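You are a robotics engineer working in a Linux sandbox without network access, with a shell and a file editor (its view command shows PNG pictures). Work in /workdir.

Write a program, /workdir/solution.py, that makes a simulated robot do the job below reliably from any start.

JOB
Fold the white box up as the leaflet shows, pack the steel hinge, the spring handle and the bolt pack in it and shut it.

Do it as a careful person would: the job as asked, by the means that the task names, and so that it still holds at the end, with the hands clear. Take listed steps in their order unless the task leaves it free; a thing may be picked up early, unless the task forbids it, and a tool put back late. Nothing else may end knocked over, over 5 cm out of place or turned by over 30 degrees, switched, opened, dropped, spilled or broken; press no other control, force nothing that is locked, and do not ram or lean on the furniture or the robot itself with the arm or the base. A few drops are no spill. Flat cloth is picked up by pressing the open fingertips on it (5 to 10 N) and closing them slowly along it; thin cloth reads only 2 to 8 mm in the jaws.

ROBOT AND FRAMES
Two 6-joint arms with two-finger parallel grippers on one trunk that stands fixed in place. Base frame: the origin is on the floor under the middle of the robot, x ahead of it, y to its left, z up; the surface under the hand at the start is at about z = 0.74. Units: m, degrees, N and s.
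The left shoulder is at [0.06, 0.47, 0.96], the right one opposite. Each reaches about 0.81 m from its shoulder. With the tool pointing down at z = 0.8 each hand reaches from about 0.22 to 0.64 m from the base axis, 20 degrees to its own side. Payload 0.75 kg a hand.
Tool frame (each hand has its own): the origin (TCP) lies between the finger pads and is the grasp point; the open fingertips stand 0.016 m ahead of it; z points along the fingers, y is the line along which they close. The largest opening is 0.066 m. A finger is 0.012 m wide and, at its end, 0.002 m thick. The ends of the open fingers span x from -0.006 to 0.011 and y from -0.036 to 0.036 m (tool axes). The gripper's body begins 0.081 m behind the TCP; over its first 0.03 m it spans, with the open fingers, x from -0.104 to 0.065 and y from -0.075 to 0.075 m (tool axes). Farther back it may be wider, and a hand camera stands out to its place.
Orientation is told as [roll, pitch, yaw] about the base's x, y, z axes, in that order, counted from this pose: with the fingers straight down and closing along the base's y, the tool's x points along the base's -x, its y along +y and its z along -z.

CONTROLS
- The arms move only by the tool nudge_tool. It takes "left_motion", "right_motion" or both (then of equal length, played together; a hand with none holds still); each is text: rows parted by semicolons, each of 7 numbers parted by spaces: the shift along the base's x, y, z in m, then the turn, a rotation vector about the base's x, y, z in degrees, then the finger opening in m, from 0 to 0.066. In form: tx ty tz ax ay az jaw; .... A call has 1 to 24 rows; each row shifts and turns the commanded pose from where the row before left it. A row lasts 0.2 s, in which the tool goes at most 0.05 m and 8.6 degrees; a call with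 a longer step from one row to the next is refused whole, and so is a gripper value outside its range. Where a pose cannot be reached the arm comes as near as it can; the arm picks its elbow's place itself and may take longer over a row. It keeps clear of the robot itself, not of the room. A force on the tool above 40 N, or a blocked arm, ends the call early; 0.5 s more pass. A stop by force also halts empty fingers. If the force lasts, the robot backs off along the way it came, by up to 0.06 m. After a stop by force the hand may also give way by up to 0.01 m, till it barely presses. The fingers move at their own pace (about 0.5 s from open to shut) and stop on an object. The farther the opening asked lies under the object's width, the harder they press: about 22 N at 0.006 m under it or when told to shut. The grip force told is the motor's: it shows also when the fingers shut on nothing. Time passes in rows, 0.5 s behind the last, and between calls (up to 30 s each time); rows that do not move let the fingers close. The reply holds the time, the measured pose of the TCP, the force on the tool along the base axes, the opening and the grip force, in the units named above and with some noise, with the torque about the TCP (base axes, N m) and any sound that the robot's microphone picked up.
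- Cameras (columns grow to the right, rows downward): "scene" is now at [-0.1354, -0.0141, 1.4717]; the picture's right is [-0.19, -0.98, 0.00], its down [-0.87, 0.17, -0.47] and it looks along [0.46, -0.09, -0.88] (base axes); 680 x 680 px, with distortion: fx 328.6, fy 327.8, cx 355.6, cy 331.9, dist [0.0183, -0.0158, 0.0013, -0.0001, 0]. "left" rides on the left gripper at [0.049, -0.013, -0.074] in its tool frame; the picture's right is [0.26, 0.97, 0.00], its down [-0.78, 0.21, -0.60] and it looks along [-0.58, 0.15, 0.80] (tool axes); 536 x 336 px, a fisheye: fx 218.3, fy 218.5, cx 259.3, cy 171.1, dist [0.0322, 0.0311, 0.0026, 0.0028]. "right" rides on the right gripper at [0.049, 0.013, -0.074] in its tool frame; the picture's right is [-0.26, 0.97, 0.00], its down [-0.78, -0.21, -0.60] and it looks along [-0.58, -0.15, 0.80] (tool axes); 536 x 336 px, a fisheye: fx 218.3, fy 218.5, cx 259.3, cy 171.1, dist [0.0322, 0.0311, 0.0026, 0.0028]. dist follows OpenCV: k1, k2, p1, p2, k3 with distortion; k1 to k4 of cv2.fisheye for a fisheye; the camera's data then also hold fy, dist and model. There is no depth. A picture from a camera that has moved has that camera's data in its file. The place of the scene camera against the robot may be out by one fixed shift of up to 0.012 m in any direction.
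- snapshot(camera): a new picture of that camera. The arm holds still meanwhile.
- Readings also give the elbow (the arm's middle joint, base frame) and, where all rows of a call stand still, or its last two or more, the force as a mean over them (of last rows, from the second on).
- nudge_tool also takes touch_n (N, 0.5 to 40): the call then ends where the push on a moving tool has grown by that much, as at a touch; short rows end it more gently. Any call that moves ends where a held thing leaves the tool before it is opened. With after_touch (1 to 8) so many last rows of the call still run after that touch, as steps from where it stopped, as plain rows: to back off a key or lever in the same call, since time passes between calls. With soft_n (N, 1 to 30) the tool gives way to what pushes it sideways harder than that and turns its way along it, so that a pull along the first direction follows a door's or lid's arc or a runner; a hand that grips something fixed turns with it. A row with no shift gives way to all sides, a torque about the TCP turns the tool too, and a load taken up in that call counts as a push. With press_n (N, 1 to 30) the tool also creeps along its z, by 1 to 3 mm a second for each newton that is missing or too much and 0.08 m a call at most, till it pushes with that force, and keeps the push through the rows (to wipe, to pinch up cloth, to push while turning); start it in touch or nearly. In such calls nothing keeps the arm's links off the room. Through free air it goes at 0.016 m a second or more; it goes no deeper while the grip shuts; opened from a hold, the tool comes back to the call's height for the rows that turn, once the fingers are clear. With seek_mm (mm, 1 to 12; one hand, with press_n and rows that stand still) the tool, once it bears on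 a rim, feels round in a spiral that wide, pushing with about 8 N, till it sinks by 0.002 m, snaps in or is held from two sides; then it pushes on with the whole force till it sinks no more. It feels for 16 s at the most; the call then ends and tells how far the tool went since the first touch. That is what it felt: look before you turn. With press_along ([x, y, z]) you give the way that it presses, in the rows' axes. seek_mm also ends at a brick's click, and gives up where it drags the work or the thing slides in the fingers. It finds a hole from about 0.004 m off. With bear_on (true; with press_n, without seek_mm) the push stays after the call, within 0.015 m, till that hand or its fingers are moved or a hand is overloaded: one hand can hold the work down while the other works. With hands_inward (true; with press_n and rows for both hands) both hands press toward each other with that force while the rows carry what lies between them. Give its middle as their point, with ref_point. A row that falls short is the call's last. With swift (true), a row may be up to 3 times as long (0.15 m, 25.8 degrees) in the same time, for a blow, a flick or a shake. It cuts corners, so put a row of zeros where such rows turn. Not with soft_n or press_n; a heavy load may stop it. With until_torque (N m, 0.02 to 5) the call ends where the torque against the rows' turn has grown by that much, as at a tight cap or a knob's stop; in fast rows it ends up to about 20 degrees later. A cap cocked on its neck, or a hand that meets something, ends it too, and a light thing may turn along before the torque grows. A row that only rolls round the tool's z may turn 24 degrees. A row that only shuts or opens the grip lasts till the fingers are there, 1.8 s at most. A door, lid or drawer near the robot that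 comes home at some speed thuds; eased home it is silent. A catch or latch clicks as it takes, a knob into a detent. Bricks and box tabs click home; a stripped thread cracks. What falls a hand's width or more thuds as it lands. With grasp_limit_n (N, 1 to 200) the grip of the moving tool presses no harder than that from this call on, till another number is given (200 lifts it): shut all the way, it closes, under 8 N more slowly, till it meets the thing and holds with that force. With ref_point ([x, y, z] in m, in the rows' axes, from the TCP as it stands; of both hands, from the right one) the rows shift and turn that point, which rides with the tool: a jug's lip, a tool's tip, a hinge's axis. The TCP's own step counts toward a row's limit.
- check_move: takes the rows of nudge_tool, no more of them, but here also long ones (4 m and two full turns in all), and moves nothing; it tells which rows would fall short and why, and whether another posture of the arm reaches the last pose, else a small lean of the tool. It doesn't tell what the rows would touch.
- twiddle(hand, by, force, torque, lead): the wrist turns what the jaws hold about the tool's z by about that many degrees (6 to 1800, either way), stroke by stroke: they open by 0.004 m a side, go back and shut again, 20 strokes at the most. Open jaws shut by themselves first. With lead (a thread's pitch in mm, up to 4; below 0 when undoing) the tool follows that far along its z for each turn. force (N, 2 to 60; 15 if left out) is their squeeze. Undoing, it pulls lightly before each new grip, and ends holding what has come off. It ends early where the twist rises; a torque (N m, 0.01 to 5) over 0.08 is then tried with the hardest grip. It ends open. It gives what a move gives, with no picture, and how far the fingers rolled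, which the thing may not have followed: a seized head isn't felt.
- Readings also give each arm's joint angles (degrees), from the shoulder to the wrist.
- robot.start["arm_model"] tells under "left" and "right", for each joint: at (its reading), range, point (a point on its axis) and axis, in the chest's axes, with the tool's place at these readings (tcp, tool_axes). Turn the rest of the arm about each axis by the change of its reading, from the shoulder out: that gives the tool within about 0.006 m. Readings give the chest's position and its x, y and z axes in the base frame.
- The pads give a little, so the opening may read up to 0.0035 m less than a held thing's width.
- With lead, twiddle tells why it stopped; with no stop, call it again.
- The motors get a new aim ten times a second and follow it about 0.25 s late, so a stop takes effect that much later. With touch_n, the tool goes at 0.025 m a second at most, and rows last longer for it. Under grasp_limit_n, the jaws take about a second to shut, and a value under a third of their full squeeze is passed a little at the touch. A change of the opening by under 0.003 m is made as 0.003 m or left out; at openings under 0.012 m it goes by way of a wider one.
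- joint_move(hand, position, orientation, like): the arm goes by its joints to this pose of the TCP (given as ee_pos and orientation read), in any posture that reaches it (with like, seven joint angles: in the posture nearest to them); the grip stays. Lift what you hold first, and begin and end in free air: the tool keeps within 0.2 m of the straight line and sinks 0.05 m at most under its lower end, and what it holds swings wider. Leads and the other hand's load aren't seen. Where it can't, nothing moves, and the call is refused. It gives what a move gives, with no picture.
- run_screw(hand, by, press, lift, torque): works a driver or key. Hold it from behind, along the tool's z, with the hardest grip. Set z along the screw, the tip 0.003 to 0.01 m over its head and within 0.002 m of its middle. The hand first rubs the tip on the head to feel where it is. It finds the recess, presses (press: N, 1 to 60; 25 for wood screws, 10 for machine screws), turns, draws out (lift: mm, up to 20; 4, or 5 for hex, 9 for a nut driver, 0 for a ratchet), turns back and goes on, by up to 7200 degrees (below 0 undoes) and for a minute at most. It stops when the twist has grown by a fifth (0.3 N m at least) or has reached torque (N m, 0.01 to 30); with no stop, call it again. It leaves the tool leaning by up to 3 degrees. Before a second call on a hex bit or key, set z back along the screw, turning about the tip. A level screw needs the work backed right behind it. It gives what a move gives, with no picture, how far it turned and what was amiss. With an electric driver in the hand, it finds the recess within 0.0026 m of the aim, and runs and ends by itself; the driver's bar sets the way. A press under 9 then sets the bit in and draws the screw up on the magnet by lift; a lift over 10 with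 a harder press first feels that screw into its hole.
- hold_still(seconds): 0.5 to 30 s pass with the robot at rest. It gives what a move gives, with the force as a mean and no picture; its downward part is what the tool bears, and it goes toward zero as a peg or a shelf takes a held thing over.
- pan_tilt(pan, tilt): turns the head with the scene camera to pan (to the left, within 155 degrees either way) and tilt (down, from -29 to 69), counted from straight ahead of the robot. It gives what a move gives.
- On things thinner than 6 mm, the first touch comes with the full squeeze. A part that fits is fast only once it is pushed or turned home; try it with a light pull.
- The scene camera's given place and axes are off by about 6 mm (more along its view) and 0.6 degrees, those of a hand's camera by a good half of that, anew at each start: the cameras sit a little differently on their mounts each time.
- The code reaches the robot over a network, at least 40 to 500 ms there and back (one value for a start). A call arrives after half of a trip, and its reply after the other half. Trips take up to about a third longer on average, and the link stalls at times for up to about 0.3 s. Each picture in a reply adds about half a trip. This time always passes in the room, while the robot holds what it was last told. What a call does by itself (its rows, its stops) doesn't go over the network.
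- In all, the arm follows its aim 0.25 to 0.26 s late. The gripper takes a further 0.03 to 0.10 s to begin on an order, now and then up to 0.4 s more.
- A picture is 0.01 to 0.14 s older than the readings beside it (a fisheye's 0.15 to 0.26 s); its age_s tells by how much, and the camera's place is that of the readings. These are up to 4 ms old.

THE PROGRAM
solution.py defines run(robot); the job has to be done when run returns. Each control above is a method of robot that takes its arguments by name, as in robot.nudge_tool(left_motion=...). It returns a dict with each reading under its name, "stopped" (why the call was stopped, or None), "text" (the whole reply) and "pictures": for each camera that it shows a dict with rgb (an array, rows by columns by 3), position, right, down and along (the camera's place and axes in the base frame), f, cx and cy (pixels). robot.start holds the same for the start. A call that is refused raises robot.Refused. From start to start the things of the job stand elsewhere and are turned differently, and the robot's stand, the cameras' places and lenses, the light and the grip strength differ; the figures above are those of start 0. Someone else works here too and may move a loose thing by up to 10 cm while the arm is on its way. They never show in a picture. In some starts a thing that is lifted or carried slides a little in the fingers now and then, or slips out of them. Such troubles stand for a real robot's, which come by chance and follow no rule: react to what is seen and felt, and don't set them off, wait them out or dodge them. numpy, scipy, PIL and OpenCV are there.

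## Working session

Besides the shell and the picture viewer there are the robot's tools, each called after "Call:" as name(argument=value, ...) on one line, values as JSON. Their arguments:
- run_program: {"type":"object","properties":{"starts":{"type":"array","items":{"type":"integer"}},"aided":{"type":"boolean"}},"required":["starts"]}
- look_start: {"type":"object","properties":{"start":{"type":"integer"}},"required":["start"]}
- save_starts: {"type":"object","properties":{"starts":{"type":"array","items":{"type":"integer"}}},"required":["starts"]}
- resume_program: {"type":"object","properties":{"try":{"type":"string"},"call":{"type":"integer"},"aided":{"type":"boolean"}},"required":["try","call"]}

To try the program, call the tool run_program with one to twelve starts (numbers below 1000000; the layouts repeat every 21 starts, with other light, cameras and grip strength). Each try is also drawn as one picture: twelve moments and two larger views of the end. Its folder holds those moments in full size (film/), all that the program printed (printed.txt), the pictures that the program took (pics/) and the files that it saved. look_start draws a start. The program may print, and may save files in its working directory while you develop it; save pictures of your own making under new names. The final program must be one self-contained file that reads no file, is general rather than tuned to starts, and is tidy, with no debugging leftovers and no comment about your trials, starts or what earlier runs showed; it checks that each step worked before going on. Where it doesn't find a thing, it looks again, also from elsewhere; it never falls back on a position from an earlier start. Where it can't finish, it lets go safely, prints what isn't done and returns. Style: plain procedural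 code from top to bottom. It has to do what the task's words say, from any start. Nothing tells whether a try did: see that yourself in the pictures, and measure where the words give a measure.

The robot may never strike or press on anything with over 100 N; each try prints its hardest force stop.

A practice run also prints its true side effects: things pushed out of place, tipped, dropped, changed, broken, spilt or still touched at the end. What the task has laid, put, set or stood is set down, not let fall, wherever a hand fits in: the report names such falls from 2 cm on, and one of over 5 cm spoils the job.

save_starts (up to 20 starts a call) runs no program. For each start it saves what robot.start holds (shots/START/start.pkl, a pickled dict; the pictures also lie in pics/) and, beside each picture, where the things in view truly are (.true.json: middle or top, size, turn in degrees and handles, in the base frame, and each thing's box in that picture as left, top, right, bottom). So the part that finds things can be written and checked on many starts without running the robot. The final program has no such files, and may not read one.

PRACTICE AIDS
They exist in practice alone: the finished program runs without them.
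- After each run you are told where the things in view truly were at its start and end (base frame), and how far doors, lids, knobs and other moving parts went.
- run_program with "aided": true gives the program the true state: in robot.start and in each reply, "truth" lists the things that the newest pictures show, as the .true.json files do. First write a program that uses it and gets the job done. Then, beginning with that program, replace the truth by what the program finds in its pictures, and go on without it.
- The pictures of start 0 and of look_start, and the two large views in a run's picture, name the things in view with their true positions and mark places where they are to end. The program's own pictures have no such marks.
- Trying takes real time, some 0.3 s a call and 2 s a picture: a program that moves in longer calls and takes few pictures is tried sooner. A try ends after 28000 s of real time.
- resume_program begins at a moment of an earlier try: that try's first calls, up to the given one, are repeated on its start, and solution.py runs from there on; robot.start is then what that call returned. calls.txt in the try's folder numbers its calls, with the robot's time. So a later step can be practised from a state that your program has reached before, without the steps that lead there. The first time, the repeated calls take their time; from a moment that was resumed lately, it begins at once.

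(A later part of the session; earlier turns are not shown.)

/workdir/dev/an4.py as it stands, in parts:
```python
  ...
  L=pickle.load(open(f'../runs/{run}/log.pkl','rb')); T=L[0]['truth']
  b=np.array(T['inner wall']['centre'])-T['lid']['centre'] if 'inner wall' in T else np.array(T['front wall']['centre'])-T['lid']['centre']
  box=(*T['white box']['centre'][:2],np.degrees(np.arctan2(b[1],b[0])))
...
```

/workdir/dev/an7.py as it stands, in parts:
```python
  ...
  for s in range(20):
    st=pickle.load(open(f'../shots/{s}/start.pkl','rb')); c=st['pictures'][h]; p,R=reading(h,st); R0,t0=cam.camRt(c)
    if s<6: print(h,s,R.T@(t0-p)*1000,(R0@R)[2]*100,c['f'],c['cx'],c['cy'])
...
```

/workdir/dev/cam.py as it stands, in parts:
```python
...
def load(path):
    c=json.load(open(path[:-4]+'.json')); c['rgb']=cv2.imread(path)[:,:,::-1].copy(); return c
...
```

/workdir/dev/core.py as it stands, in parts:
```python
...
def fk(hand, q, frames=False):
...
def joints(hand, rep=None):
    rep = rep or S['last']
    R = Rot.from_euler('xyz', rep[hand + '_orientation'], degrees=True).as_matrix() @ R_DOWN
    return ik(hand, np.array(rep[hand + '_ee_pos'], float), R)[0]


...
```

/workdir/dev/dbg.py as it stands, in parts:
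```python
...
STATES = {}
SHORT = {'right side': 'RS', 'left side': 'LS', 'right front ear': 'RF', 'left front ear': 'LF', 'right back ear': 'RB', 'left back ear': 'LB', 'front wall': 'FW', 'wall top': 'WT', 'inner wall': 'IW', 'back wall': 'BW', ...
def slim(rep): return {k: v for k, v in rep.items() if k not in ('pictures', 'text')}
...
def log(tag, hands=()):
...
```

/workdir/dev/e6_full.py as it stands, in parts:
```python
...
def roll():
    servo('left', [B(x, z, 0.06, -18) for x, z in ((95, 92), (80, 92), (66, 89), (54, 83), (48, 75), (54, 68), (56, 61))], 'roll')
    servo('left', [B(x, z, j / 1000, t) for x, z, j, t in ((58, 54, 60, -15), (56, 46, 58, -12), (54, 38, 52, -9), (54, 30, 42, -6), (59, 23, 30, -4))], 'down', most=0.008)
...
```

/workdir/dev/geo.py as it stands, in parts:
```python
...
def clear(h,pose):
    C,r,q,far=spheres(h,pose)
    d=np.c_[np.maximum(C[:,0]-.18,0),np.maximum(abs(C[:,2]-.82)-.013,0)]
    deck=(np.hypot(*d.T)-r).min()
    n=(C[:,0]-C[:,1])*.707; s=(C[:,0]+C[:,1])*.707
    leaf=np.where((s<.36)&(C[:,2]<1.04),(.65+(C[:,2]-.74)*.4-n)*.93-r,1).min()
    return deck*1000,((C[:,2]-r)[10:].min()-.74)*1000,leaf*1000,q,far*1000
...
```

```bash
cd /workdir/runs; cat */printed.txt | grep '!!' | sed 's/^ *!! [0-9]* //' | sed 's/[0-9.]\+/#/g' | cut -c1-330 | sort | uniq -c | sort -rn | head -20; grep -h "left the tool" */printed.txt | head -3; grep -h -B2 -A2 "left the tool" 04*/printed.txt | cut -c1-260 | head -12; head -c 600 051_start5/calls.txt
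```

```text
     25    !! ['stops so far: #, the hardest at # N']
      8 ['right hand out of reach, approached as far as the arm can: row # (row #: joint # at its end (# is at the shoulder); short by # m and # degrees)']
      3 ['left hand out of reach, approached as far as the arm can: row # (row #: joint # at its end (# is at the shoulder); short by # m and # degrees)']
      3    !! ['stops so far: #, the hardest at # N', 'stopped in row # (left hand): the force on the tool passed its limit at # N (the readings are from after the stop); the commanded pose is now the mea']
      3    !! ["left hand out of reach, approached as far as the arm can: row # (row #: the arm would meet the robot's body; short by # m and # degrees)"]
      2 ['stopped in row # (right hand): the held thing left the tool; the commanded pose is now the measured one']
      2 ["left hand out of reach, approached as far as the arm can: row # (row #: the arm would meet the robot's body; short by # m and # degrees)"]
      1 ['stopped in row # (right hand): the force on the tool passed its limit at # N (the readings are from after the stop); the commanded pose is now the measured one']
      1 ['stopped in row # (left hand): the held thing left the tool; the commanded pose is now the measured one']
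      1 ['stopped in row # (left hand): the force on the tool passed its limit at # N (the readings are from after the stop); the commanded pose is now the measured one']
      1 ['heard: thud, thud']
      1 ['heard: click, click']
      1 ["right hand out of reach, approached as far as the arm can: row # (row #: the arm would meet the robot's body; short by # m and # degrees)"]
      1 ["right hand out of reach, approached as far as the arm can: row # (row #: the arm can't take that pose from this posture; short by # m and # degrees)"]
      1 ["left hand out of reach, approached as far as the arm can: row # (row #: the arm can't take that pose from this posture; short by # m and # degrees)"]
      1    !! stopped in row # (right hand): the force on the tool changed by as much as was asked; the commanded pose now lies on the row's line, as far along as the tool got ["stopped in row # (right hand): the force on the tool changed by as much as was asked; the commanded pose now lies on the row's line, as far along as the tool go
      1    !! stopped in row # (left hand): the force on the tool changed by as much as was asked; the commanded pose now lies on the row's line, as far along as the tool got ["stopped in row # (left hand): the force on the tool changed by as much as was asked; the commanded pose now lies on the row's line, as far along as the tool got"
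      1    !! ['stopped in row # (right hand): the force on the tool passed its limit at # N (the readings are from after the stop); the commanded pose is now the measured one']
      1    !! ['left hand out of reach, approached as far as the arm can: row # (row #: the arm would meet the other arm; short by # m and # degrees)']
   !! 112 ['stopped in row 2 (left hand): the held thing left the tool; the commanded pose is now the measured one']
   !! 168 ['stopped in row 3 (right hand): the held thing left the tool; the commanded pose is now the measured one']
   !! 169 ['stopped in row 2 (right hand): the held thing left the tool; the commanded pose is now the measured one']
166 flat    s275 n285 a68 |RS89 LS89 RB87 LB85 WT80 IW99 BW39 LID15 LW105 RW60 FL-6 | r -179,-80,126 e -8,-11,2 F -3,-3,1 j29
167 flat    s276 n286 a68 |RS89 LS89 RB87 LB85 WT80 IW99 BW41 LID14 LW121 RW60 FL-12 | r -179,-78,126 e -6,-11,4 F -1,-5,-0 j24
   !! 168 ['stopped in row 3 (right hand): the held thing left the tool; the commanded pose is now the measured one']
168 flat    s276 n286 a68 |RS89 LS89 RB87 LB85 WT80 IW99 BW43 LID10 LW146 RW60 FL-14 | r -179,-77,125 e 0,0,0 F -2,-1,2 j12
   !! 169 ['stopped in row 2 (right hand): the held thing left the tool; the commanded pose is now the measured one']
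169 flat    s276 n286 a68 |RS89 LS89 RB86 LB86 WT80 IW99 BW46 LID9 LW164 RW60 FL-13 | r -177,-77,127 e 0,0,0 F -1,0,1 j7
171 held    s276 n286 a68 |RS89 LS89 LF90 RB86 LB86 WT80 IW99 BW46 LID8 LW155 RW60 FL-10 | r -179,-80,127 e -1,-2,-0 F -1,-2,1 j8
1 0.9 s joint_move
2 1.7 s joint_move
3 1.8 s snapshot
4 4.5 s nudge_tool
5 6.7 s nudge_tool
6 8.0 s nudge_tool
7 10.4 s nudge_tool
8 16.0 s nudge_tool
9 17.2 s nudge_tool
10 18.1 s joint_move
11 18.2 s snapshot
12 18.4 s snapshot
13 22.7 s nudge_tool
14 24.1 s nudge_tool
15 25.6 s nudge_tool
16 27.2 s nudge_tool
17 27.3 s snapshot
18 29.2 s nudge_tool
19 31.8 s nudge_tool
20 36.0 s nudge_tool
21 38.7 s nudge_tool
22 40.1 s nudge_tool
23 42.6 s nudge_tool
24 44.0 s nudge_tool
25 45.4 s nudge_tool
26 48.5 s nudge_tool
27 50.1 s nudge_tool
28 52.3 s nudge_tool
29 53.7 s nudge_tool
30 58.6 s nudg
```

```bash
cd /workdir/dev; cat > a_kin.py <<'E'
"""Fold a flat roll-front mailer box with two arms, pack three parts in it and shut it.

Places on the box are in mm, in its own axes: x toward the front wall, y toward the near side, z up.
Places on the table are in m, as (along, across): along its near edge and away from that edge.
A pose is (TCP, tool axes, finger opening).
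"""
import re

import cv2
import numpy as np
from scipy.ndimage import map_coordinates
from scipy.optimize import least_squares
from scipy.spatial.transform import Rotation

HANDS = ('left', 'right')
SHOULDER = {'left': np.array([0.06, 0.47, 0.96]), 'right': np.array([0.06, -0.47, 0.96])}
UPPER_ARM, FOREARM, WRIST, TIP = 0.306, 0.300, 0.200, 0.016
ELBOW_CRANK = 11.31
OPEN = 66
TABLE = 0.74
DECK_FRONT, DECK_TOP = 0.18, 0.833
FINGERS_DOWN = np.diag([-1.0, 1.0, -1.0])
DOWN = [0, 0, -1]
UP = np.array([0, 0, 1.0])

# Degrees by which the soft joints trail their command and rest beyond it.
FRICTION = np.array([0.07, 0.80, 0.45, 0.25, 0.30, 0.15])
SAG = {'left': np.array([0, 1.15, 0.8, 0, 0.05, 0]), 'right': np.array([0, 0.85, 0.25, 0, 0.1, 0])}

# The robot, its latest reply, and all that has been measured so far.
S = {}


# ---------------------------------------------------------------- geometry and kinematics

def cos(deg):
    return np.cos(np.radians(deg))


def sin(deg):
    return np.sin(np.radians(deg))


def heading_of(v):
    return np.degrees(np.arctan2(v[1], v[0]))


def wrap(deg, period=360):
    return (deg + period / 2) % period - period / 2


def unit(v):
    return v / np.linalg.norm(v, axis=-1, keepdims=True)


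def rot(axis, deg):
    x, y, z = axis
    cross = np.array([[0, -z, y], [z, 0, -x], [-y, x, 0]])
    return np.eye(3) + sin(deg) * cross + (1 - cos(deg)) * cross @ cross


def rx(deg):
    c, s = cos(deg), sin(deg)
    return np.array([[1, 0, 0], [0, c, -s], [0, s, c]])


def ry(deg):
    c, s = cos(deg), sin(deg)
    return np.array([[c, 0, s], [0, 1, 0], [-s, 0, c]])


def rz(deg):
    c, s = cos(deg), sin(deg)
    return np.array([[c, -s, 0], [s, c, 0], [0, 0, 1]])


def on_table(along, across, height=0.0):
    """Base coordinates of places on the table, which stands at 45 degrees to the robot."""
    return np.stack(np.broadcast_arrays((along + across) * cos(45), (along - across) * cos(45), TABLE + height), -1)


def table_place(point):
    return (point[..., 0] + point[..., 1]) * cos(45), (point[..., 0] - point[..., 1]) * cos(45)


def links(hand, q):
    """Elbow, wrist, tool axes, and the axes of the four joints that gravity loads."""
    side = 1 if hand == 'right' else -1
    waist = rz(side * q[0])
    elbow = SHOULDER[hand] + UPPER_ARM * waist @ ry(q[1] + ELBOW_CRANK)[:, 2]
    forearm = waist @ ry(q[1] + q[2] - 90) @ rx(side * q[3])
    flange = forearm @ ry(q[4]) @ rx(side * q[5])
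    axes = np.array([waist[:, 1], waist[:, 1], side * forearm[:, 0], forearm[:, 1]])
    return elbow, elbow + FOREARM * forearm[:, 0], flange[:, ::-1] * [-1, 1, 1], axes


def forward(hand, q):
    _, wrist, axes, _ = links(hand, q)
    return wrist + WRIST * axes[:, 2], axes


def inverse(hand, tcp, axes):
    side = 1 if hand == 'right' else -1
    wrist = tcp - WRIST * axes[:, 2] - SHOULDER[hand]
    far = min(np.linalg.norm(wrist), UPPER_ARM + FOREARM - 1e-4)
    at_shoulder = np.degrees(np.arccos((UPPER_ARM ** 2 + far ** 2 - FOREARM ** 2) / (2 * UPPER_ARM * far)))
    at_elbow = np.degrees(np.arccos((UPPER_ARM ** 2 + FOREARM ** 2 - far ** 2) / (2 * UPPER_ARM * FOREARM)))
    upper = heading_of((wrist[2], np.hypot(*wrist[:2]))) - at_shoulder
    m = (rz(heading_of(wrist)) @ ry(upper + 90 - at_elbow)).T @ (axes[:, ::-1] * [1, 1, -1])
    return np.array([side * heading_of(wrist), upper - ELBOW_CRANK, 180 + ELBOW_CRANK - at_elbow,
                     side * heading_of((-m[2, 0], m[1, 0])), np.degrees(np.arccos(np.clip(m[0, 0], -1, 1))),
                     side * heading_of((m[0, 2], m[0, 1]))])


def gravity(hand, q):
    """The torque (N m) of the arm's own weight on its second to fifth joints."""
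    elbow, wrist, axes, joint_axes = links(hand, q)
    shoulder = SHOULDER[hand]
    grip = 8.8 * 0.08 * axes[:, 2]
    fore = grip + (8.8 + 7.8 / 2) * (wrist - elbow)
    upper = fore + (8.8 + 7.8 + 7.8 / 2) * (elbow - shoulder)
    levers = np.array([upper, fore, grip, grip])
    return levers[:, 0] * joint_axes[:, 1] - levers[:, 1] * joint_axes[:, 0]


def joint_error(errors, load):
    """True less read joint angles, from an arm's offsets and its give under that load."""
    return errors[:6] + np.r_[0, errors[6:10] * load, 0]


def reading(hand):
    axes = Rotation.from_euler('xyz', S['reply'][hand + '_orientation'], degrees=True).as_matrix() @ FINGERS_DOWN
    return np.array(S['reply'][hand + '_ee_pos'], float), axes


def opening(hand):
    return 1000 * S['reply'][hand + '_opening']


def true_joints(hand):
    q = inverse(hand, *reading(hand))
    return q + joint_error(S['errors'][hand], gravity(hand, q))


def actual(hand):
    return forward(hand, true_joints(hand))


def ease(hand, pose):
    """How far (in mm, or their like in degrees) a pose lies inside what the arm does well."""
    q = inverse(hand, *pose[:2])
    far = np.linalg.norm(pose[0] - WRIST * pose[1][:, 2] - SHOULDER[hand])
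    return min(1000 * (UPPER_ARM + FOREARM - far), 2 * (q[4] - 12), 2 * (118 - q[4]), 168 - abs(q[5]), 120 - abs(q[3]))


def balls(hand, q, jaw):
    """Middles and radii of balls that cover the gripper and the forearm."""
    elbow, wrist, axes, _ = links(hand, q)
    finger = ((1, 12, 4), (5, -5, 8), (9, -25, 12), (14, -45, 16), (18, -65, 20))
    parts = [(0, side * (jaw / 2 + out), z, radius) for side in (-1, 1) for out, z, radius in finger]
    parts += [(0, y, -97, 22) for y in (-55, -28, 0, 28, 55)]
    parts += [(49, 13 if hand == 'right' else -13, -74, 17), (30, 0, -90, 12), (-80, 0, -110, 30),
              (-50, 0, -130, 20), (0, 0, -130, 30), (0, 0, -165, 30), (0, 0, -200, 35)]
    parts = np.array(parts) / 1000
    middles = wrist + (parts[:, :3] + WRIST * UP) @ axes.T
    return np.r_[middles, np.linspace(wrist, elbow, 11)[1:]], np.r_[parts[:, 3], [0.035] * 10]


# ---------------------------------------------------------------- poses

def tool_axes(toward, lean, closing):
    """Fingers that lean with their tips toward a heading and, before leaning, close along another."""
    return rot((sin(toward), -cos(toward), 0), lean) @ rz(closing - 90) @ FINGERS_DOWN


def tips_at(point, axes, jaw):
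    return point - TIP * axes[:, 2], axes, jaw


def box_point(point):
    middle, heading = S['box']
    return middle + np.asarray(point, float) @ rz(heading).T / 1000


def in_box_axes(point):
    middle, heading = S['box']
    return (point - middle) @ rz(heading) * 1000


def at(x, y, z, lean, closing, jaw=0, finger=0):
    """The fingertips' middle, or the tip on one side of the tool's y, at a place on the box."""
    heading = S['box'][1]
    axes = tool_axes(heading + heading_of(lean), np.hypot(*lean), heading + closing)
    return tips_at(box_point((x, y, z)) - finger * jaw / 2000 * axes[:, 1], axes, jaw)


def pointing(point, along, closing, jaw=0):
    """The fingertips at a place on the box, pointing and closing along two directions in its axes."""
    return tips_at(box_point(point), rz(S['box'][1]) @ np.c_[np.cross(closing, along), closing, along], jaw)


def shifted(pose, by):
    return (pose[0] + rz(S['box'][1]) @ by / 1000,) + pose[1:]


def swung(pose, point, axis, deg):
    """The pose swung about a line of the box."""
    pivot, turn = box_point(point), rot(rz(S['box'][1]) @ axis, deg)
    return pivot + turn @ (pose[0] - pivot), turn @ pose[1], pose[2]


def between(a, b, part):
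    turn = Rotation.from_matrix(b[1] @ a[1].T).as_rotvec()
    return a[0] + (b[0] - a[0]) * part, Rotation.from_rotvec(turn * part).as_matrix() @ a[1], b[2]


def steps_between(a, b, step, turn):
    angle = np.degrees(Rotation.from_matrix(b[1] @ a[1].T).magnitude())
    return max(1, int(np.ceil(max(1000 * np.linalg.norm(b[0] - a[0]) / step, angle / turn) - 1e-6)))


# ---------------------------------------------------------------- motion

def command(hand, pose):
    """What to tell the arm so that it truly comes to the pose."""
    q = inverse(hand, *pose[:2])
    q = q - joint_error(S['errors'][hand], gravity(hand, q)) - SAG[hand] + FRICTION * S['way'][hand]
    return forward(hand, q) + (pose[2],)


def take_stock(hand):
    """Go on from where the arm is, as it does itself after a stop."""
    S['told'][hand] = reading(hand) + (S['aim'][hand][2],)
    S['aim'][hand] = actual(hand) + (S['aim'][hand][2],)


def settle(hand):
    """In free air, command a pose outright, so that the rows again count from a known one."""
    tcp, axes = actual(hand)
    S['way'][hand] = np.zeros(6)
    S['aim'][hand] = tcp + 0.003 * UP, axes, S['aim'][hand][2]
    told = S['told'][hand] = command(hand, S['aim'][hand])
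    angles = Rotation.from_matrix(told[1] @ FINGERS_DOWN).as_euler('xyz', degrees=True)
    S['reply'] = S['robot'].joint_move(hand=hand, position=told[0].tolist(), orientation=angles.tolist(),
                                       like=list(S['reply'][hand + '_joint angles']))


def plan_rows(paths, step, turn):
    """The commands, row by row, that lead the hands along their paths, each with its waypoint's number."""
    rows, before = [], {hand: S['told'][hand] for hand in paths}
    for k in range(max(map(len, paths.values()))):
        legs = {hand: (S['aim'][hand], path[min(k, len(path) - 1)]) for hand, path in paths.items()}
        count = max(steps_between(a, b, step, turn) for a, b in legs.values())
        for i in range(1, count + 1):
            after = {}
            for hand, (a, b) in legs.items():
                pose = between(a, b, i / count)
                travel = inverse(hand, *pose[:2]) - inverse(hand, *S['aim'][hand][:2])
                S['way'][hand] = np.clip(S['way'][hand] + travel / 0.15, -1, 1)
                S['aim'][hand] = pose
                after[hand] = command(hand, pose)
            parts = max(steps_between(before[hand], after[hand], 49, 8.5) for hand in paths)
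            rows += [(k, {hand: between(before[hand], after[hand], j / parts) for hand in paths})
                     for j in range(1, parts + 1)]
            before = after
    return rows


def row_text(hand, pose):
    tcp, axes, _ = S['told'][hand]
    S['told'][hand] = pose
    turn = Rotation.from_matrix(pose[1] @ axes.T).as_rotvec(degrees=True)
    return ' '.join('%.6f' % v for v in (*(pose[0] - tcp), *turn, pose[2] / 1000))


def move(left=None, right=None, step=30, turn=7, rest=0, **options):
    """Lead one hand or both to a pose, or through a list of poses, by step mm and turn degrees a row."""
    paths = {hand: path if isinstance(path, list) else [path] for hand, path in zip(HANDS, (left, right)) if path}
    rows = plan_rows(paths, step, turn)
    rows += rows[-1:] * rest
    for first in range(0, len(rows), 24):
        batch = rows[first:first + 24]
        motions = {hand + '_motion': '; '.join(row_text(hand, row[hand]) for _, row in batch) for hand in paths}
        reply = S['reply'] = S['robot'].nudge_tool(**motions, **options)
        S['heard'] += re.findall(r'heard: (.*)', reply['text'])
        if not reply['stopped'] and 'out of reach' not in reply['text']:
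            continue
        for hand in paths:
            take_stock(hand)
        slip = re.search(r'stopped in row (\d+)[^\n]*left the tool', reply['text'])
        if not slip:
            raise RuntimeError(reply['stopped'] or 'a pose was out of reach')
        done = batch[min(int(slip.group(1)), len(batch)) - 1][0]
        remaining = {hand: path[min(done, len(path) - 1):] for hand, path in paths.items()}
        return move(**remaining, step=step, turn=turn, rest=rest, **options)


def go(**goals):
    """Travel evenly in the joints, and no lower than the line between both ends."""
    paths = {}
    for hand, goal in goals.items():
        start = S['aim'][hand]
        q0, q1 = inverse(hand, *start[:2]), inverse(hand, *goal[:2])
        paths[hand] = []
        for part in np.linspace(0, 1, int(np.abs(q1 - q0).max() / 15) + 2)[1:-1]:
            tcp, axes = forward(hand, q0 + (q1 - q0) * part)
            tcp[2] = max(tcp[2], start[0][2] + (goal[0][2] - start[0][2]) * part)
            paths[hand].append((tcp, axes, goal[2]))
        paths[hand].append(goal)
    move(**paths, step=40, turn=8)


def move_hand(hand, path, **options):
    move(**{hand: path}, **options)


def set_jaw(hand, jaw):
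    move_hand(hand, S['aim'][hand][:2] + (jaw,), rest=3 if jaw == 0 else 2)


def servo(hand, path, most):
    """Follow a path against a load, making up for the arm's give by at most so many mm."""
    extra = np.zeros(3)
    for pose in path:
        move_hand(hand, (pose[0] + extra,) + pose[1:], step=6)
        extra = np.clip(extra + 0.7 * (pose[0] - actual(hand)[0]), -most / 1000, most / 1000)


def wait(seconds):
    S['reply'] = S['robot'].hold_still(seconds=seconds)


def hold_down(hand, pose, force):
    """From above, press the fingertips on the card at the pose and keep up the push."""
    move_hand(hand, [shifted(pose, 20 * UP), pose], step=12)
    move_hand(hand, pose, rest=3, press_n=force, press_along=DOWN, bear_on=True)


def lift_off(hand, by):
    move_hand(hand, shifted(S['aim'][hand], by), step=15)
    settle(hand)


E
python3 - <<'E'
exec(open('a_kin.py').read())
import core
np.set_printoptions(precision=1,suppress=True)
q=np.array([50,30,70,20,60,40.])
for h in HANDS:
    print(np.abs(forward(h,q)[0]-core.fk(h,q)[0]).max(),np.abs(forward(h,q)[1]-core.fk(h,q)[1]).max(),inverse(h,*forward(h,q)),gravity(h,q))
for h,p,a in (('left',(0.30,0.33,0.96),(-30,10,60)),('left',(0.30,0.30,0.95),(-35,15,55)),('right',(0.30,-0.40,0.98),(16,15,106)),('right',(0.27,-0.40,0.98),(16,0,106)),('right',(0.32,-0.38,1.0),(20,25,110))):
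    P=tips_at(np.array(p),tool_axes(*a),66); q=inverse(h,*P[:2]); C,r=balls(h,q,66); s,n=table_place(C)
    eye=np.array([-0.135,-0.014,1.47]); G=eye+(C-eye)*((eye[2]-.74)/(eye[2]-C[:,2]))[:,None]; gs,gn=table_place(G)
    print(h,q,ease(h,P),'smax %.2f nmax %.2f'%((s+r).max(),(n+r).max()),'shadow s %.2f..%.2f n %.2f..%.2f'%(gs.min(),gs.max(),gn.min(),gn.max()), np.c_[gs,gn][[0,5,10,14,15,17]].ravel()*100)
E
```

```text
0.0 0.0 [50. 30. 70. 20. 60. 40.] [ 8.1  4.  -0.2  0.2]
0.0 0.0 [50. 30. 70. 20. 60. 40.] [ 8.1  4.  -0.2  0.2]
left [ 30.3 -19.9 127.4  -0.1  62.6   0.3] 101.15719150566754 smax 0.52 nmax 0.06 shadow s 0.64..1.54 n -0.96..0.15 [ 64.2   1.9  73.6  -0.6  79.7   2.4  99.1  -2.9  78.1  -7.5 100.4  14.9]
left [ 35.4 -19.4 129.7  -0.1  54.7   0.4] 85.30615917948928 smax 0.50 nmax 0.07 shadow s 0.60..1.56 n -0.96..0.16 [59.6  4.2 69.1  2.6 73.   3.2 92.3 -0.2 72.1 -5.6 93.4 16.5]
right [ 16.3 -30.3 132.   -0.1  63.3   0.4] 102.6693168533917 smax -0.00 nmax 0.55 shadow s -1.01..0.05 n 0.74..1.35 [ -7.9  83.   -3.   74.1 -13.9 109.2  -3.7  90.8 -14.2  85.4   4.9 117.9]
right [ 18.4 -25.  126.8   0.   78.2   2.4] 79.59466260157612 smax 0.01 nmax 0.54 shadow s -0.96..0.06 n 0.71..1.40 [-11.   79.9  -6.   71.  -13.1 109.1  -2.8  90.4 -14.8  87.1   6.2 111.4]
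right [ 18.6 -32.8 132.2   0.7  55.6  -1.6] 87.23052914861124 smax 0.01 nmax 0.55 shadow s -1.03..0.08 n 0.77..1.36 [ -3.2  87.    1.3  77.4 -11.2 112.6  -2.   92.8 -11.7  86.7   7.7 124.9]
```

```bash
cd /workdir/dev; cat > b_see.py <<'E'
# ---------------------------------------------------------------- the box's shape

def strip(x0, y0, x1, y1):
    return [(x0, -y0), (x1, -y1), (x1, y1), (x0, y0)]


def list_panels():
    """For each panel: what it hangs on, a point of that crease, the way out from it, its outline when flat."""
    tab = [(191.5, 31), (194.5, 33), (194.5, 62), (191.5, 64), (191.5, 82), (141.5, 82)]
    panels = {
        'base': (None, (0, 0), (1, 0), strip(-81.5, 86.5, 81.5, 86.5)),
        'front wall': ('base', (81.5, 0), (1, 0), strip(81.5, 86.5, 134.5, 86.5)),
        'wall top': ('front wall', (134.5, 0), (1, 0), strip(134.5, 84.5, 141.5, 84.5)),
        'inner wall': ('wall top', (141.5, 0), (1, 0), [(x, -y) for x, y in tab[::-1]] + tab),
        'back wall': ('base', (-81.5, 0), (-1, 0), strip(-81.5, 86.5, -134.5, 86.5)),
        'lid': ('back wall', (-134.5, 0), (-1, 0), strip(-134.5, 82.5, -287.5, 82.5)),
        'flap': ('lid', (-287.5, 0), (-1, 0), strip(-287.5, 80, -331.5, 68))}
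    ear = np.array([(78.3, 89.5), (136.8, 89.5), (136.8, 128), (118, 138), (78.3, 138)])
    wall = np.array([(78.3, 86.5), (78.3, 139.5), (-78.3, 139.5), (-78.3, 86.5)])
    wing = np.array([(-140, 82.5), (-146, 100), (-165, 116), (-190, 127), (-264, 127), (-283, 82.5)])
    for side, sy in SIDES.items():
        panels[side + ' side'] = ('base', (0, 86.5 * sy), (0, sy), wall * (1, sy))
        panels[side + ' wing'] = ('lid', (0, 82.5 * sy), (0, sy), wing * (1, sy))
        for end, sx in ENDS.items():
            panels[f'{side} {end} ear'] = (side + ' side', (78.3 * sx, 0), (sx, 0), ear * (sx, sy))
    return panels


def draw_blank():
    """The flat blank in half millimetres, each panel by its number from 1 on."""
    sheet = np.zeros((600, 1120), np.uint8)
    for number, outline in OUTLINES:
        cv2.fillPoly(sheet, [np.round((outline + SHEET_ORIGIN) * 2).astype(np.int32)], number + 1)
    for slot in SLOTS:
        cv2.fillPoly(sheet, [np.round((slot + SHEET_ORIGIN) * 2).astype(np.int32)], 0)
    return sheet


def panel_at(points):
    column, row = np.moveaxis(np.clip((points[..., :2] + SHEET_ORIGIN) * 2 + 0.5, 0, (1119, 599)).astype(int), -1, 0)
    return SHEET[row, column].astype(int) - 1


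def sample_edges():
    """Points along all edges: their panel, place on the flat blank, way out, and whether the edge is a cut."""
    samples = []
    for number, outline in OUTLINES + [(0, slot) for slot in SLOTS]:
        for a, b in zip(outline, np.roll(outline, -1, 0)):
            length = np.linalg.norm(b - a)
            out = np.array([b[1] - a[1], a[0] - b[0]]) / length
            for part in (np.arange(length // 7) + 0.5) / max(length // 7, 1):
                point = a + (b - a) * part
                way = out if panel_at(point - 1.2 * out) == number else -out
                samples.append((number, (*point, 1.5), (*way, 0), panel_at(point + 1.2 * way) < 0))
    return [np.array(column) for column in zip(*samples)]


SIDES = {'near': 1, 'far': -1}
ENDS = {'front': 1, 'back': -1}
PANELS = list_panels()
NUMBER = {name: number for number, name in enumerate(PANELS)}
OUTLINES = [(NUMBER[name], np.array(panel[3], float)) for name, panel in PANELS.items()]
SLOTS = [np.array([(72.3, 29.5), (76.8, 29.5), (76.8, 65.5), (72.3, 65.5)]) * (1, sy) for sy in (1, -1)]
SHEET_ORIGIN = np.array([350, 150])
SHEET = draw_blank()
EDGE_PANEL, EDGE_POINT, EDGE_OUT, EDGE_CUT = sample_edges()


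def panel_frames(frame, folds):
    """Turn and shift that take each panel from the flat blank (mm) to the base frame (mm)."""
    turns, shifts = [frame[1]], [1000 * frame[0]]
    for name, (parent, crease, out, _) in list(PANELS.items())[1:]:
        fold, crease = rot((out[1], -out[0], 0), folds[name]), np.array([*crease, 1.5])
        turns.append(turns[NUMBER[parent]] @ fold)
        shifts.append(shifts[NUMBER[parent]] + turns[NUMBER[parent]] @ (crease - fold @ crease))
    return np.array(turns), np.array(shifts)


def placed(frames, panel, flat):
    return (np.einsum('...ij,...j->...i', frames[0][panel], flat) + frames[1][panel]) / 1000


def first_hit(frames, eye, points):
    """How far beyond each point (mm; negative before it) the line of sight first meets the card."""
    turns, shifts = frames
    start = np.einsum('kji,kj->ki', turns, 1000 * eye - shifts)[:, None]
    rays = 1000 * (points - eye) @ turns
    part = (1.5 - start[..., 2]) / (rays[..., 2] + 1e-9)
    hit = (panel_at(start + part[..., None] * rays) == np.arange(len(turns))[:, None]) & (part > 0)
    return (np.where(hit, part, np.inf).min(0) - 1) * np.linalg.norm(rays[0], axis=1)


def hanging_on(names):
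    """The numbers of these panels and of all that hang on them."""
    names = set(names)
    for name, panel in PANELS.items():
        if panel[0] in names:
            names.add(name)
    return [NUMBER[name] for name in names]


def level_frame(box):
    return box[0], rz(box[1])


# ---------------------------------------------------------------- pictures

def corrected(axes, eye, errors):
    return Rotation.from_rotvec(errors[:3], degrees=True).as_matrix() @ axes, eye + errors[3:] / 1000


def camera_place(view, errors):
    """A camera's axes (as rows) and place, given the errors of its arm and its mount."""
    camera = view['camera']
    if camera == 'scene':
        return corrected(*S['mount'][camera], errors)
    tcp, tool = forward(camera, view['joints'] + joint_error(errors, view['load']))
    axes, eye = corrected(*S['mount'][camera], errors[10:])
    return axes @ tool.T, tcp + tool @ eye


def project(view, points, place=None):
    axes, eye = place or view['place']
    x, y, z = np.moveaxis((points - eye) @ axes.T, -1, 0)
    k = view['dist']
    if view['model'] == 'fisheye':
        off_axis = np.hypot(x, y) + 1e-9
        angle = np.arctan2(off_axis, z)
        scale = angle * np.polyval([k[3], k[2], k[1], k[0], 1], angle ** 2) / off_axis
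        u, v = x * scale, y * scale
    else:
        x, y = x / z, y / z
        r2 = np.minimum(x * x + y * y, 3)
        scale = np.polyval([k[4], k[1], k[0], 1], r2)
        u = x * scale + 2 * k[2] * x * y + k[3] * (r2 + 2 * x * x)
        v = y * scale + 2 * k[3] * x * y + k[2] * (r2 + 2 * y * y)
    return np.stack([u * view['f'] + view['cx'], v * view['fy'] + view['cy']], -1)


def sample(image, pixels):
    return map_coordinates(image, [pixels[..., 1], pixels[..., 0]], order=1, output=np.float32)


def robot_mask(view):
    """The pixels of the scene camera that the arms or the robot's deck may cover."""
    mask = np.zeros(view['rgb'].shape[:2], np.uint8)
    for hand in HANDS:
        middles, radii = balls(hand, true_joints(hand), opening(hand))
        sizes = view['f'] * (radii + 0.008) / ((middles - view['place'][1]) @ view['place'][0][2])
        for pixel, size in zip(project(view, middles), sizes):
            cv2.circle(mask, tuple(int(v) for v in pixel), int(size + 1), 1, -1)
    deck = [(DECK_FRONT + 0.008, y, DECK_TOP) for y in np.linspace(-0.7, 0.5, 9)] + [(0, 0.5, DECK_TOP), (0, -0.7, DECK_TOP)]
    return cv2.fillPoly(mask, [project(view, np.array(deck)).astype(np.int32)], 1) > 0


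def finger_mask(view, dark):
    """The pixels of a hand's camera that show the robot or lie outside its lens's circle."""
    rows, columns = np.indices(dark.shape)
    _, blobs = cv2.connectedComponents(cv2.morphologyEx(dark.astype(np.uint8), cv2.MORPH_OPEN, np.ones((3, 3))))
    rim = np.hypot(columns - view['cx'], rows - view['cy']) > 245
    joined = np.isin(blobs, np.r_[blobs[rim], blobs[0], blobs[-1]]) & (blobs > 0)
    return rim | (cv2.dilate(joined.astype(np.uint8), np.ones((5, 5))) > 0)


def wood_colour(view, colour):
    """The table's colour in this camera, from the brownest part of where the table is."""
    pixels = project(view, on_table(*np.mgrid[0:0.6:0.006, 0.23:0.6:0.006]))
    seen = np.stack([sample(colour[..., k], pixels).ravel() for k in range(3)], -1)
    seen = seen[seen[:, 0] > 0.4 * np.percentile(seen[:, 0], 90)]
    tint = np.log(seen[:, 2] / seen[:, 0])
    return np.median(seen[np.abs(tint - np.percentile(tint, 20)) < 0.12], 0)


def interpret(picture, camera):
    """The picture with its camera's place and with maps of what its pixels show."""
    view = dict(picture, camera=camera, rgb=np.asarray(picture['rgb']))
    if camera != 'scene':
        view['joints'] = inverse(camera, *reading(camera))
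        view['load'] = gravity(camera, view['joints'])
    view['place'] = camera_place(view, S['errors'][camera])
    colour = cv2.GaussianBlur(view['rgb'].astype(np.float32), (0, 0), 0.8) + 4
    if camera not in S['wood']:
        S['wood'][camera] = wood_colour(view, colour)
    red, green, blue = np.moveaxis(np.log(colour / S['wood'][camera]), -1, 0)
    view['tint'] = blue - red
    view['blue'] = cv2.GaussianBlur(view['rgb'][..., 2].astype(np.float32), (0, 0), 0.5) + 4
    view['card'] = (view['tint'] > 0.2) & (blue > 0.4)
    view['yellow'] = (view['tint'] < -0.5) & (green > -0.4)
    view['wood'] = (np.abs(view['tint']) < 0.2) & (red > -0.7)
    dark = (red < -0.35) & (view['tint'] > 0.2) | (red < -0.9)
    view['clear'] = ~(robot_mask(view) if camera == 'scene' else finger_mask(view, dark))
    return view


def take(camera):
    return interpret(S['robot'].snapshot(camera=camera)['pictures'][camera], camera)


def strongest_fall(image, pixels, normals, window, allowed):
    """Along each normal, the allowed place where the image falls most, and whether it is a distinct one."""
    offsets = np.arange(-window - 0.5, window + 0.6, 0.5)
    line = pixels[:, None] + offsets[:, None] * normals[:, None]
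    inside, outside = sample(image, line - normals[:, None]), sample(image, line + normals[:, None])
    fall = inside - outside
    peak = (fall[:, 1:-1] >= fall[:, :-2]) & (fall[:, 1:-1] > fall[:, 2:]) & (fall > 0.07 * (inside + outside))[:, 1:-1]
    peak &= allowed(line - 2 * normals[:, None], line + 2 * normals[:, None])[:, 1:-1]
    best = 1 + (peak * fall[:, 1:-1] * (2 - np.abs(offsets[1:-1]) / window)).argmax(1)
    before, top, after = (fall[np.arange(len(best)), best + k] for k in (-1, 0, 1))
    fine = 0.25 * (before - after) / np.minimum(before - 2 * top + after, -1e-6)
    return pixels + (offsets[best] + fine)[:, None] * normals, peak.any(1)


def best_match(view, image, middle, reach, cell, height, shapes):
    """Where and at which heading a shape best covers what the image marks, on a level plane round a point."""
    offsets = np.arange(-reach, reach + 1, cell) / 1000
    plane = np.stack(np.broadcast_arrays(middle[0] + offsets, middle[1] + offsets[:, None], TABLE + height / 1000), -1)
    along, across = table_place(plane)
    marks = sample(np.where(view['clear'], 2.0 * image - 1, 0), project(view, plane))
    marks[(across > 0.64) | (along > S['end'] + 0.03)] = 0
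    best = (-np.inf,)
    for heading, polygons in shapes:
        half = int(max(np.abs(polygon).max() for polygon in polygons) / cell) + 4
        fine = np.zeros((6 * half + 3,) * 2, np.uint8)
        for polygon in polygons:
            cv2.fillPoly(fine, [np.round(8 * (3 * (polygon / cell + half) + 1)).astype(np.int32)], 1, shift=3)
        body = cv2.resize(fine.astype(np.float32), (2 * half + 1,) * 2, interpolation=cv2.INTER_AREA)
        rim = cv2.dilate(body, np.ones((7, 7))) - body
        pattern = body / body.sum() * 0.6 - rim / rim.sum() * 0.4
        _, score, _, (i, j) = cv2.minMaxLoc(cv2.matchTemplate(np.pad(marks, half), pattern, cv2.TM_CCORR))
        best = max(best, (score, plane[j, i, 0], plane[j, i, 1], heading))
    return (np.array([best[1], best[2], TABLE]), best[3]), best[0]


def shadow(eye, points, middle, height):
    """Points as seen from the eye on a level plane, in mm from a place in that plane."""
    part = (eye[2] - TABLE - height / 1000) / np.maximum(eye[2] - points[:, 2:], 0.02)
    return 1000 * (eye + (points - eye) * part - middle)[:, :2]


# ---------------------------------------------------------------- finding the box

def seek_box(view, box, reach, turn):
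    """The box's rough place within reach mm and turn degrees of a guess, and how well it fits there."""
    shapes = []
    for heading in box[1] + np.arange(-turn, turn + 1, 2.5):
        frames = panel_frames((box[0], rz(heading)), S['folds'])
        corners = [placed(frames, number, np.c_[outline, np.full(len(outline), 1.5)]) for number, outline in OUTLINES]
        shapes.append((heading, [shadow(view['place'][1], points, box[0], 2) for points in corners]))
    found, _ = best_match(view, view['card'], box[0], reach + 340, 4, 2, shapes)
    return found


def visible_edges(view, frames, panels):
    """The edge points of these panels that the view shows, and whether card lies behind them."""
    eye = view['place'][1]
    chosen = np.isin(EDGE_PANEL, panels)
    panel, flat, cut = EDGE_PANEL[chosen], EDGE_POINT[chosen], EDGE_CUT[chosen]
    out, face = np.einsum('nij,nj->ni', frames[0][panel], EDGE_OUT[chosen]), frames[0][panel][..., 2]
    middle = placed(frames, panel, flat)
    sight = middle - eye
    across = unit(np.cross(np.cross(out, face), sight))
    probe = across * np.sign((across * out).sum(1, keepdims=True)) * np.linalg.norm(sight, axis=1)[:, None] / view['f']
    flat = flat - 1.5 * UP * np.sign((sight * face).sum(1, keepdims=True))
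    point = placed(frames, panel, flat)
    pixel = project(view, point)
    normal = unit(project(view, point + probe) - pixel)
    on, inside, outside = first_hit(frames, eye, np.r_[middle, middle - 2.5 * probe, middle + 2.5 * probe]).reshape(3, -1)
    shown = (on > -7) & np.isfinite(inside) & (cut | np.isinf(outside)) & (sample(view['clear'], pixel) > 0.99)
    return panel[shown], flat[shown], pixel[shown], normal[shown], np.isfinite(outside[shown])


def match_outline(view, frames, panels, window):
    """Points of the box's outline, each with the card's edge next to it in the picture; also how many were sought."""
    def card_ends(inner, outer):
        return (sample(view['card'], inner) > 0.5) & (sample(~view['card'] & view['clear'], outer) > 0.5)

    panel, flat, pixel, normal, backed = visible_edges(view, frames, panels)
    target, found = strongest_fall(view['blue'], pixel, normal, window, card_ends)
    found &= ~backed
    return (panel[found], flat[found], target[found], normal[found]), np.count_nonzero(~backed)


def misses(view, frames, matches, place=None):
    panel, flat, target, normal = matches
    return ((project(view, placed(frames, panel, flat), place) - target) * normal).sum(1)


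def fit_box(view, box, panels, free=(), windows=(5, 3, 2), level=True):
    """Draw the model onto the picture's edges. Gives the place, the folds, the edges that fit, and their share."""
    def state(x):
        tilt = Rotation.from_rotvec(x[3:6], degrees=True).as_matrix()
        folds = {**S['folds'], **{name: S['folds'][name] + change for name, change in zip(free, x[6:])}}
        return (box[0] + x[:3] / 1000, tilt @ rz(box[1])), folds

    doubt = np.array(([30, 30, 0.01, 0.01, 0.01, 10] if level else [30, 30, 30, 10, 10, 10]) + [20] * len(free))
    x = np.zeros(len(doubt))
    for window in windows:
        matches, sought = match_outline(view, panel_frames(*state(x)), panels, window)
        x = least_squares(lambda x: np.r_[misses(view, panel_frames(*state(x)), matches), x / doubt], x,
                          loss='cauchy', f_scale=window / 4, x_scale=doubt, max_nfev=15).x
    good = np.abs(misses(view, panel_frames(*state(x)), matches)) < 1
    found = np.r_[box[0][:2] + x[:2] / 1000, TABLE], box[1] + x[5]
    return found, state(x)[1], tuple(part[good] for part in matches), good.sum() / max(sought, 30)


def edge_evidence(view, folds, panels):
    """How much more speaks for than against these panels' edges lying where the folds put them."""
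    _, _, pixel, normal, backed = visible_edges(view, panel_frames(level_frame(S['box']), folds), panels)
    profile = sample(view['blue'], pixel[:, None] + np.array([-1.5, -0.5, 0.5, 1.5, 2.5])[:, None] * normal[:, None])
    step = 1 - profile[:, 3] / (profile[:, 0] + 1e-6)
    line = 1 - profile[:, 1:4].min(1) / (np.minimum(profile[:, 0], profile[:, 4]) + 1e-6)
    on_card = sample(view['card'], pixel - 2 * normal) > 0.4
    return (2 * on_card * np.clip(np.where(backed, np.maximum(line / 0.2, step / 0.6), step / 0.45), 0, 1) - 0.8).sum()


def scan_folds(view, ranges, panels):
    """The angles, out of a range for each named fold, that best suit the edges of those panels."""
    grid = np.stack(np.meshgrid(*ranges.values()), -1).reshape(-1, len(ranges))
    scores = [edge_evidence(view, {**S['folds'], **dict(zip(ranges, angles))}, panels) for angles in grid]
    return dict(zip(ranges, grid[np.argmax(scores)].astype(float)))


E
cat > tb.py <<'E'
import pickle,glob,json,time,sys
exec(open('/workdir/dev/a_kin.py').read()+open('/workdir/dev/b_see.py').read())
np.set_printoptions(precision=2,suppress=True,linewidth=200)
TN={'right side':'near side','left side':'far side','right front ear':'near front ear','left front ear':'far front ear','right back ear':'near back ear','left back ear':'far back ear','front wall':'front wall','wall top':'wall top','inner wall':'inner wall','back wall':'back wall','lid':'lid','left lid wing':'far wing','right lid wing':'near wing','lid flap':'flap'}
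def given(p):
    u,_,v=np.linalg.svd([p['right'],p['down'],p['along']]); return u@v,np.array(p['position'],float)
def boot(st):
    S.clear(); S.update(reply=st,errors={'left':np.zeros(16),'right':np.zeros(16),'scene':np.zeros(6)},wood={},end=0.62,folds={n:0.0 for n in PANELS},mount={'scene':given(st['pictures']['scene'])})
    for h in HANDS:
        p,R=reading(h); a,e=given(st['pictures'][h]); S['mount'][h]=(a@R,R.T@(e-p))
def shot(s):
    st=pickle.load(open(f'/workdir/shots/{s}/start.pkl','rb')); boot(st)
    return st,{t['name']:t for t in json.load(open(glob.glob(f'/workdir/shots/{s}/pics/*scene.true.json')[0]))['things']}
def tbox(T): t=T['white box']; return np.array([*t['centre'][:2],TABLE]),wrap(t['yaw']-90)
def overlay(view,box,folds,z=3,size=(180,150),at=None):
    fr=panel_frames(level_frame(box) if np.ndim(box[1])==0 else box,folds); pa,fl,px,no,ba=visible_edges(view,fr,range(15))
    c=project(view,at if at is not None else box[0]+[0,-0.04,0.03])-np.array(size)/2
    im=cv2.warpAffine(view['rgb'][:,:,::-1].copy(),np.array([[z,0,-z*c[0]],[0,z,-z*c[1]]]),(size[0]*z,size[1]*z),flags=cv2.INTER_CUBIC)
    for p,b in zip(px,ba): cv2.circle(im,tuple(np.round((p-c)*z).astype(int).tolist()),1,(255,0,0) if b else (0,0,255),-1)
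    return im
def sheet(ims,cols):
    while len(ims)%cols: ims.append(ims[0]*0)
    cv2.imwrite('/workdir/dev/m.png',np.vstack([np.hstack(ims[i:i+cols]) for i in range(0,len(ims),cols)]))
E
cat > t2.py <<'E'
from tb import *
ims=[]
for s in range(20):
    st,T=shot(s); t=time.time(); v=interpret(st['pictures']['scene'],'scene'); tb_=tbox(T)
    b=seek_box(v,(np.array([0.34,-0.2,TABLE]),45.0),150,60); t1=time.time()-t
    f,_,m,share=fit_box(v,b,range(15)); t2=time.time()-t
    g,_,m2,share2=fit_box(v,f,range(15),level=False)
    print(s,S['wood']['scene'].round(),'seek',(b[0]-tb_[0])[:2]*1000,'%.1f'%(b[1]-tb_[1]),'fit',(f[0]-tb_[0])[:2]*1000,'%.1f'%(f[1]-tb_[1]),'n',len(m[0]),'%.2f %.2f'%(share,share2),'t %.1f %.1f'%(t1,t2))
    if s in(0,2,7,10,15,8): ims.append(overlay(v,f,S['folds']))
sheet(ims,3)
E
python3 t2.py
```

```text
0 [111.  81.  54.] seek [10.  4.] 1.0 fit [5.87 1.09] 0.0 n 132 0.87 0.89 t 0.1 0.2
1 [110.  83.  57.] seek [ -7. -11.] 0.5 fit [-11.79 -13.53] -0.1 n 130 0.85 0.88 t 0.1 0.2
2 [134. 103.  71.] seek [18.  3.] 0.5 fit [11.12  4.01] -0.2 n 94 0.70 0.74 t 0.1 0.2
3 [106.  79.  51.] seek [17. 17.] 1.0 fit [ 9.33 14.35] -0.7 n 119 0.83 0.90 t 0.1 0.2
4 [117.  93.  65.] seek [-2. -8.] 0.0 fit [-5.05 -6.76] 0.2 n 108 0.76 0.76 t 0.1 0.1
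5 [131.  98.  66.] seek [  4. -11.] 1.5 fit [ -1.2  -10.72] -0.3 n 148 0.90 0.91 t 0.1 0.2
6 [105.  81.  58.] seek [4. 5.] 0.5 fit [-0.4   4.93] -0.7 n 125 0.90 0.90 t 0.1 0.2
7 [108.  85.  62.] seek [11. 10.] 1.5 fit [ 9.48 10.65] 0.5 n 143 0.91 0.91 t 0.1 0.2
8 [99. 75. 48.] seek [ 8. 10.] -0.5 fit [4.16 7.93] 0.3 n 113 0.80 0.80 t 0.1 0.2
9 [120.  93.  65.] seek [ 17. -11.] 0.5 fit [  7.78 -12.36] 0.4 n 80 0.55 0.73 t 0.1 0.2
10 [109.  88.  61.] seek [16.  3.] 0.0 fit [10.37  2.36] -0.6 n 130 0.86 0.91 t 0.1 0.2
11 [121.  90.  62.] seek [ 27. -21.] 3.0 fit [ 23.81 -24.62] 0.4 n 101 0.58 0.88 t 0.1 0.2
12 [98. 74. 51.] seek [ 22. -10.] 1.5 fit [18.1  -9.11] 0.4 n 94 0.71 0.80 t 0.1 0.2
13 [127. 103.  71.] seek [4. 3.] -1.0 fit [-0.63  3.5 ] -0.6 n 117 0.91 0.91 t 0.1 0.2
14 [101.  77.  53.] seek [8. 6.] -0.5 fit [3.69 7.72] -0.5 n 108 0.77 0.82 t 0.1 0.2
15 [126.  95.  62.] seek [ 5. -1.] -1.0 fit [ 0.46 -2.26] -0.2 n 127 0.74 0.87 t 0.1 0.2
16 [114.  90.  61.] seek [26.  5.] 1.5 fit [20.7  4. ] 0.4 n 107 0.64 0.91 t 0.1 0.2
17 [103.  79.  54.] seek [-1.  2.] -0.5 fit [-8.31  0.34] -0.1 n 130 0.90 0.89 t 0.1 0.2
18 [126.  95.  61.] seek [12. -1.] 2.5 fit [ 7.25 -1.04] 0.5 n 120 0.80 0.92 t 0.1 0.2
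19 [95. 72. 46.] seek [29. 13.] 1.0 fit [24.56 13.83] -0.3 n 126 0.72 0.89 t 0.1 0.2
```

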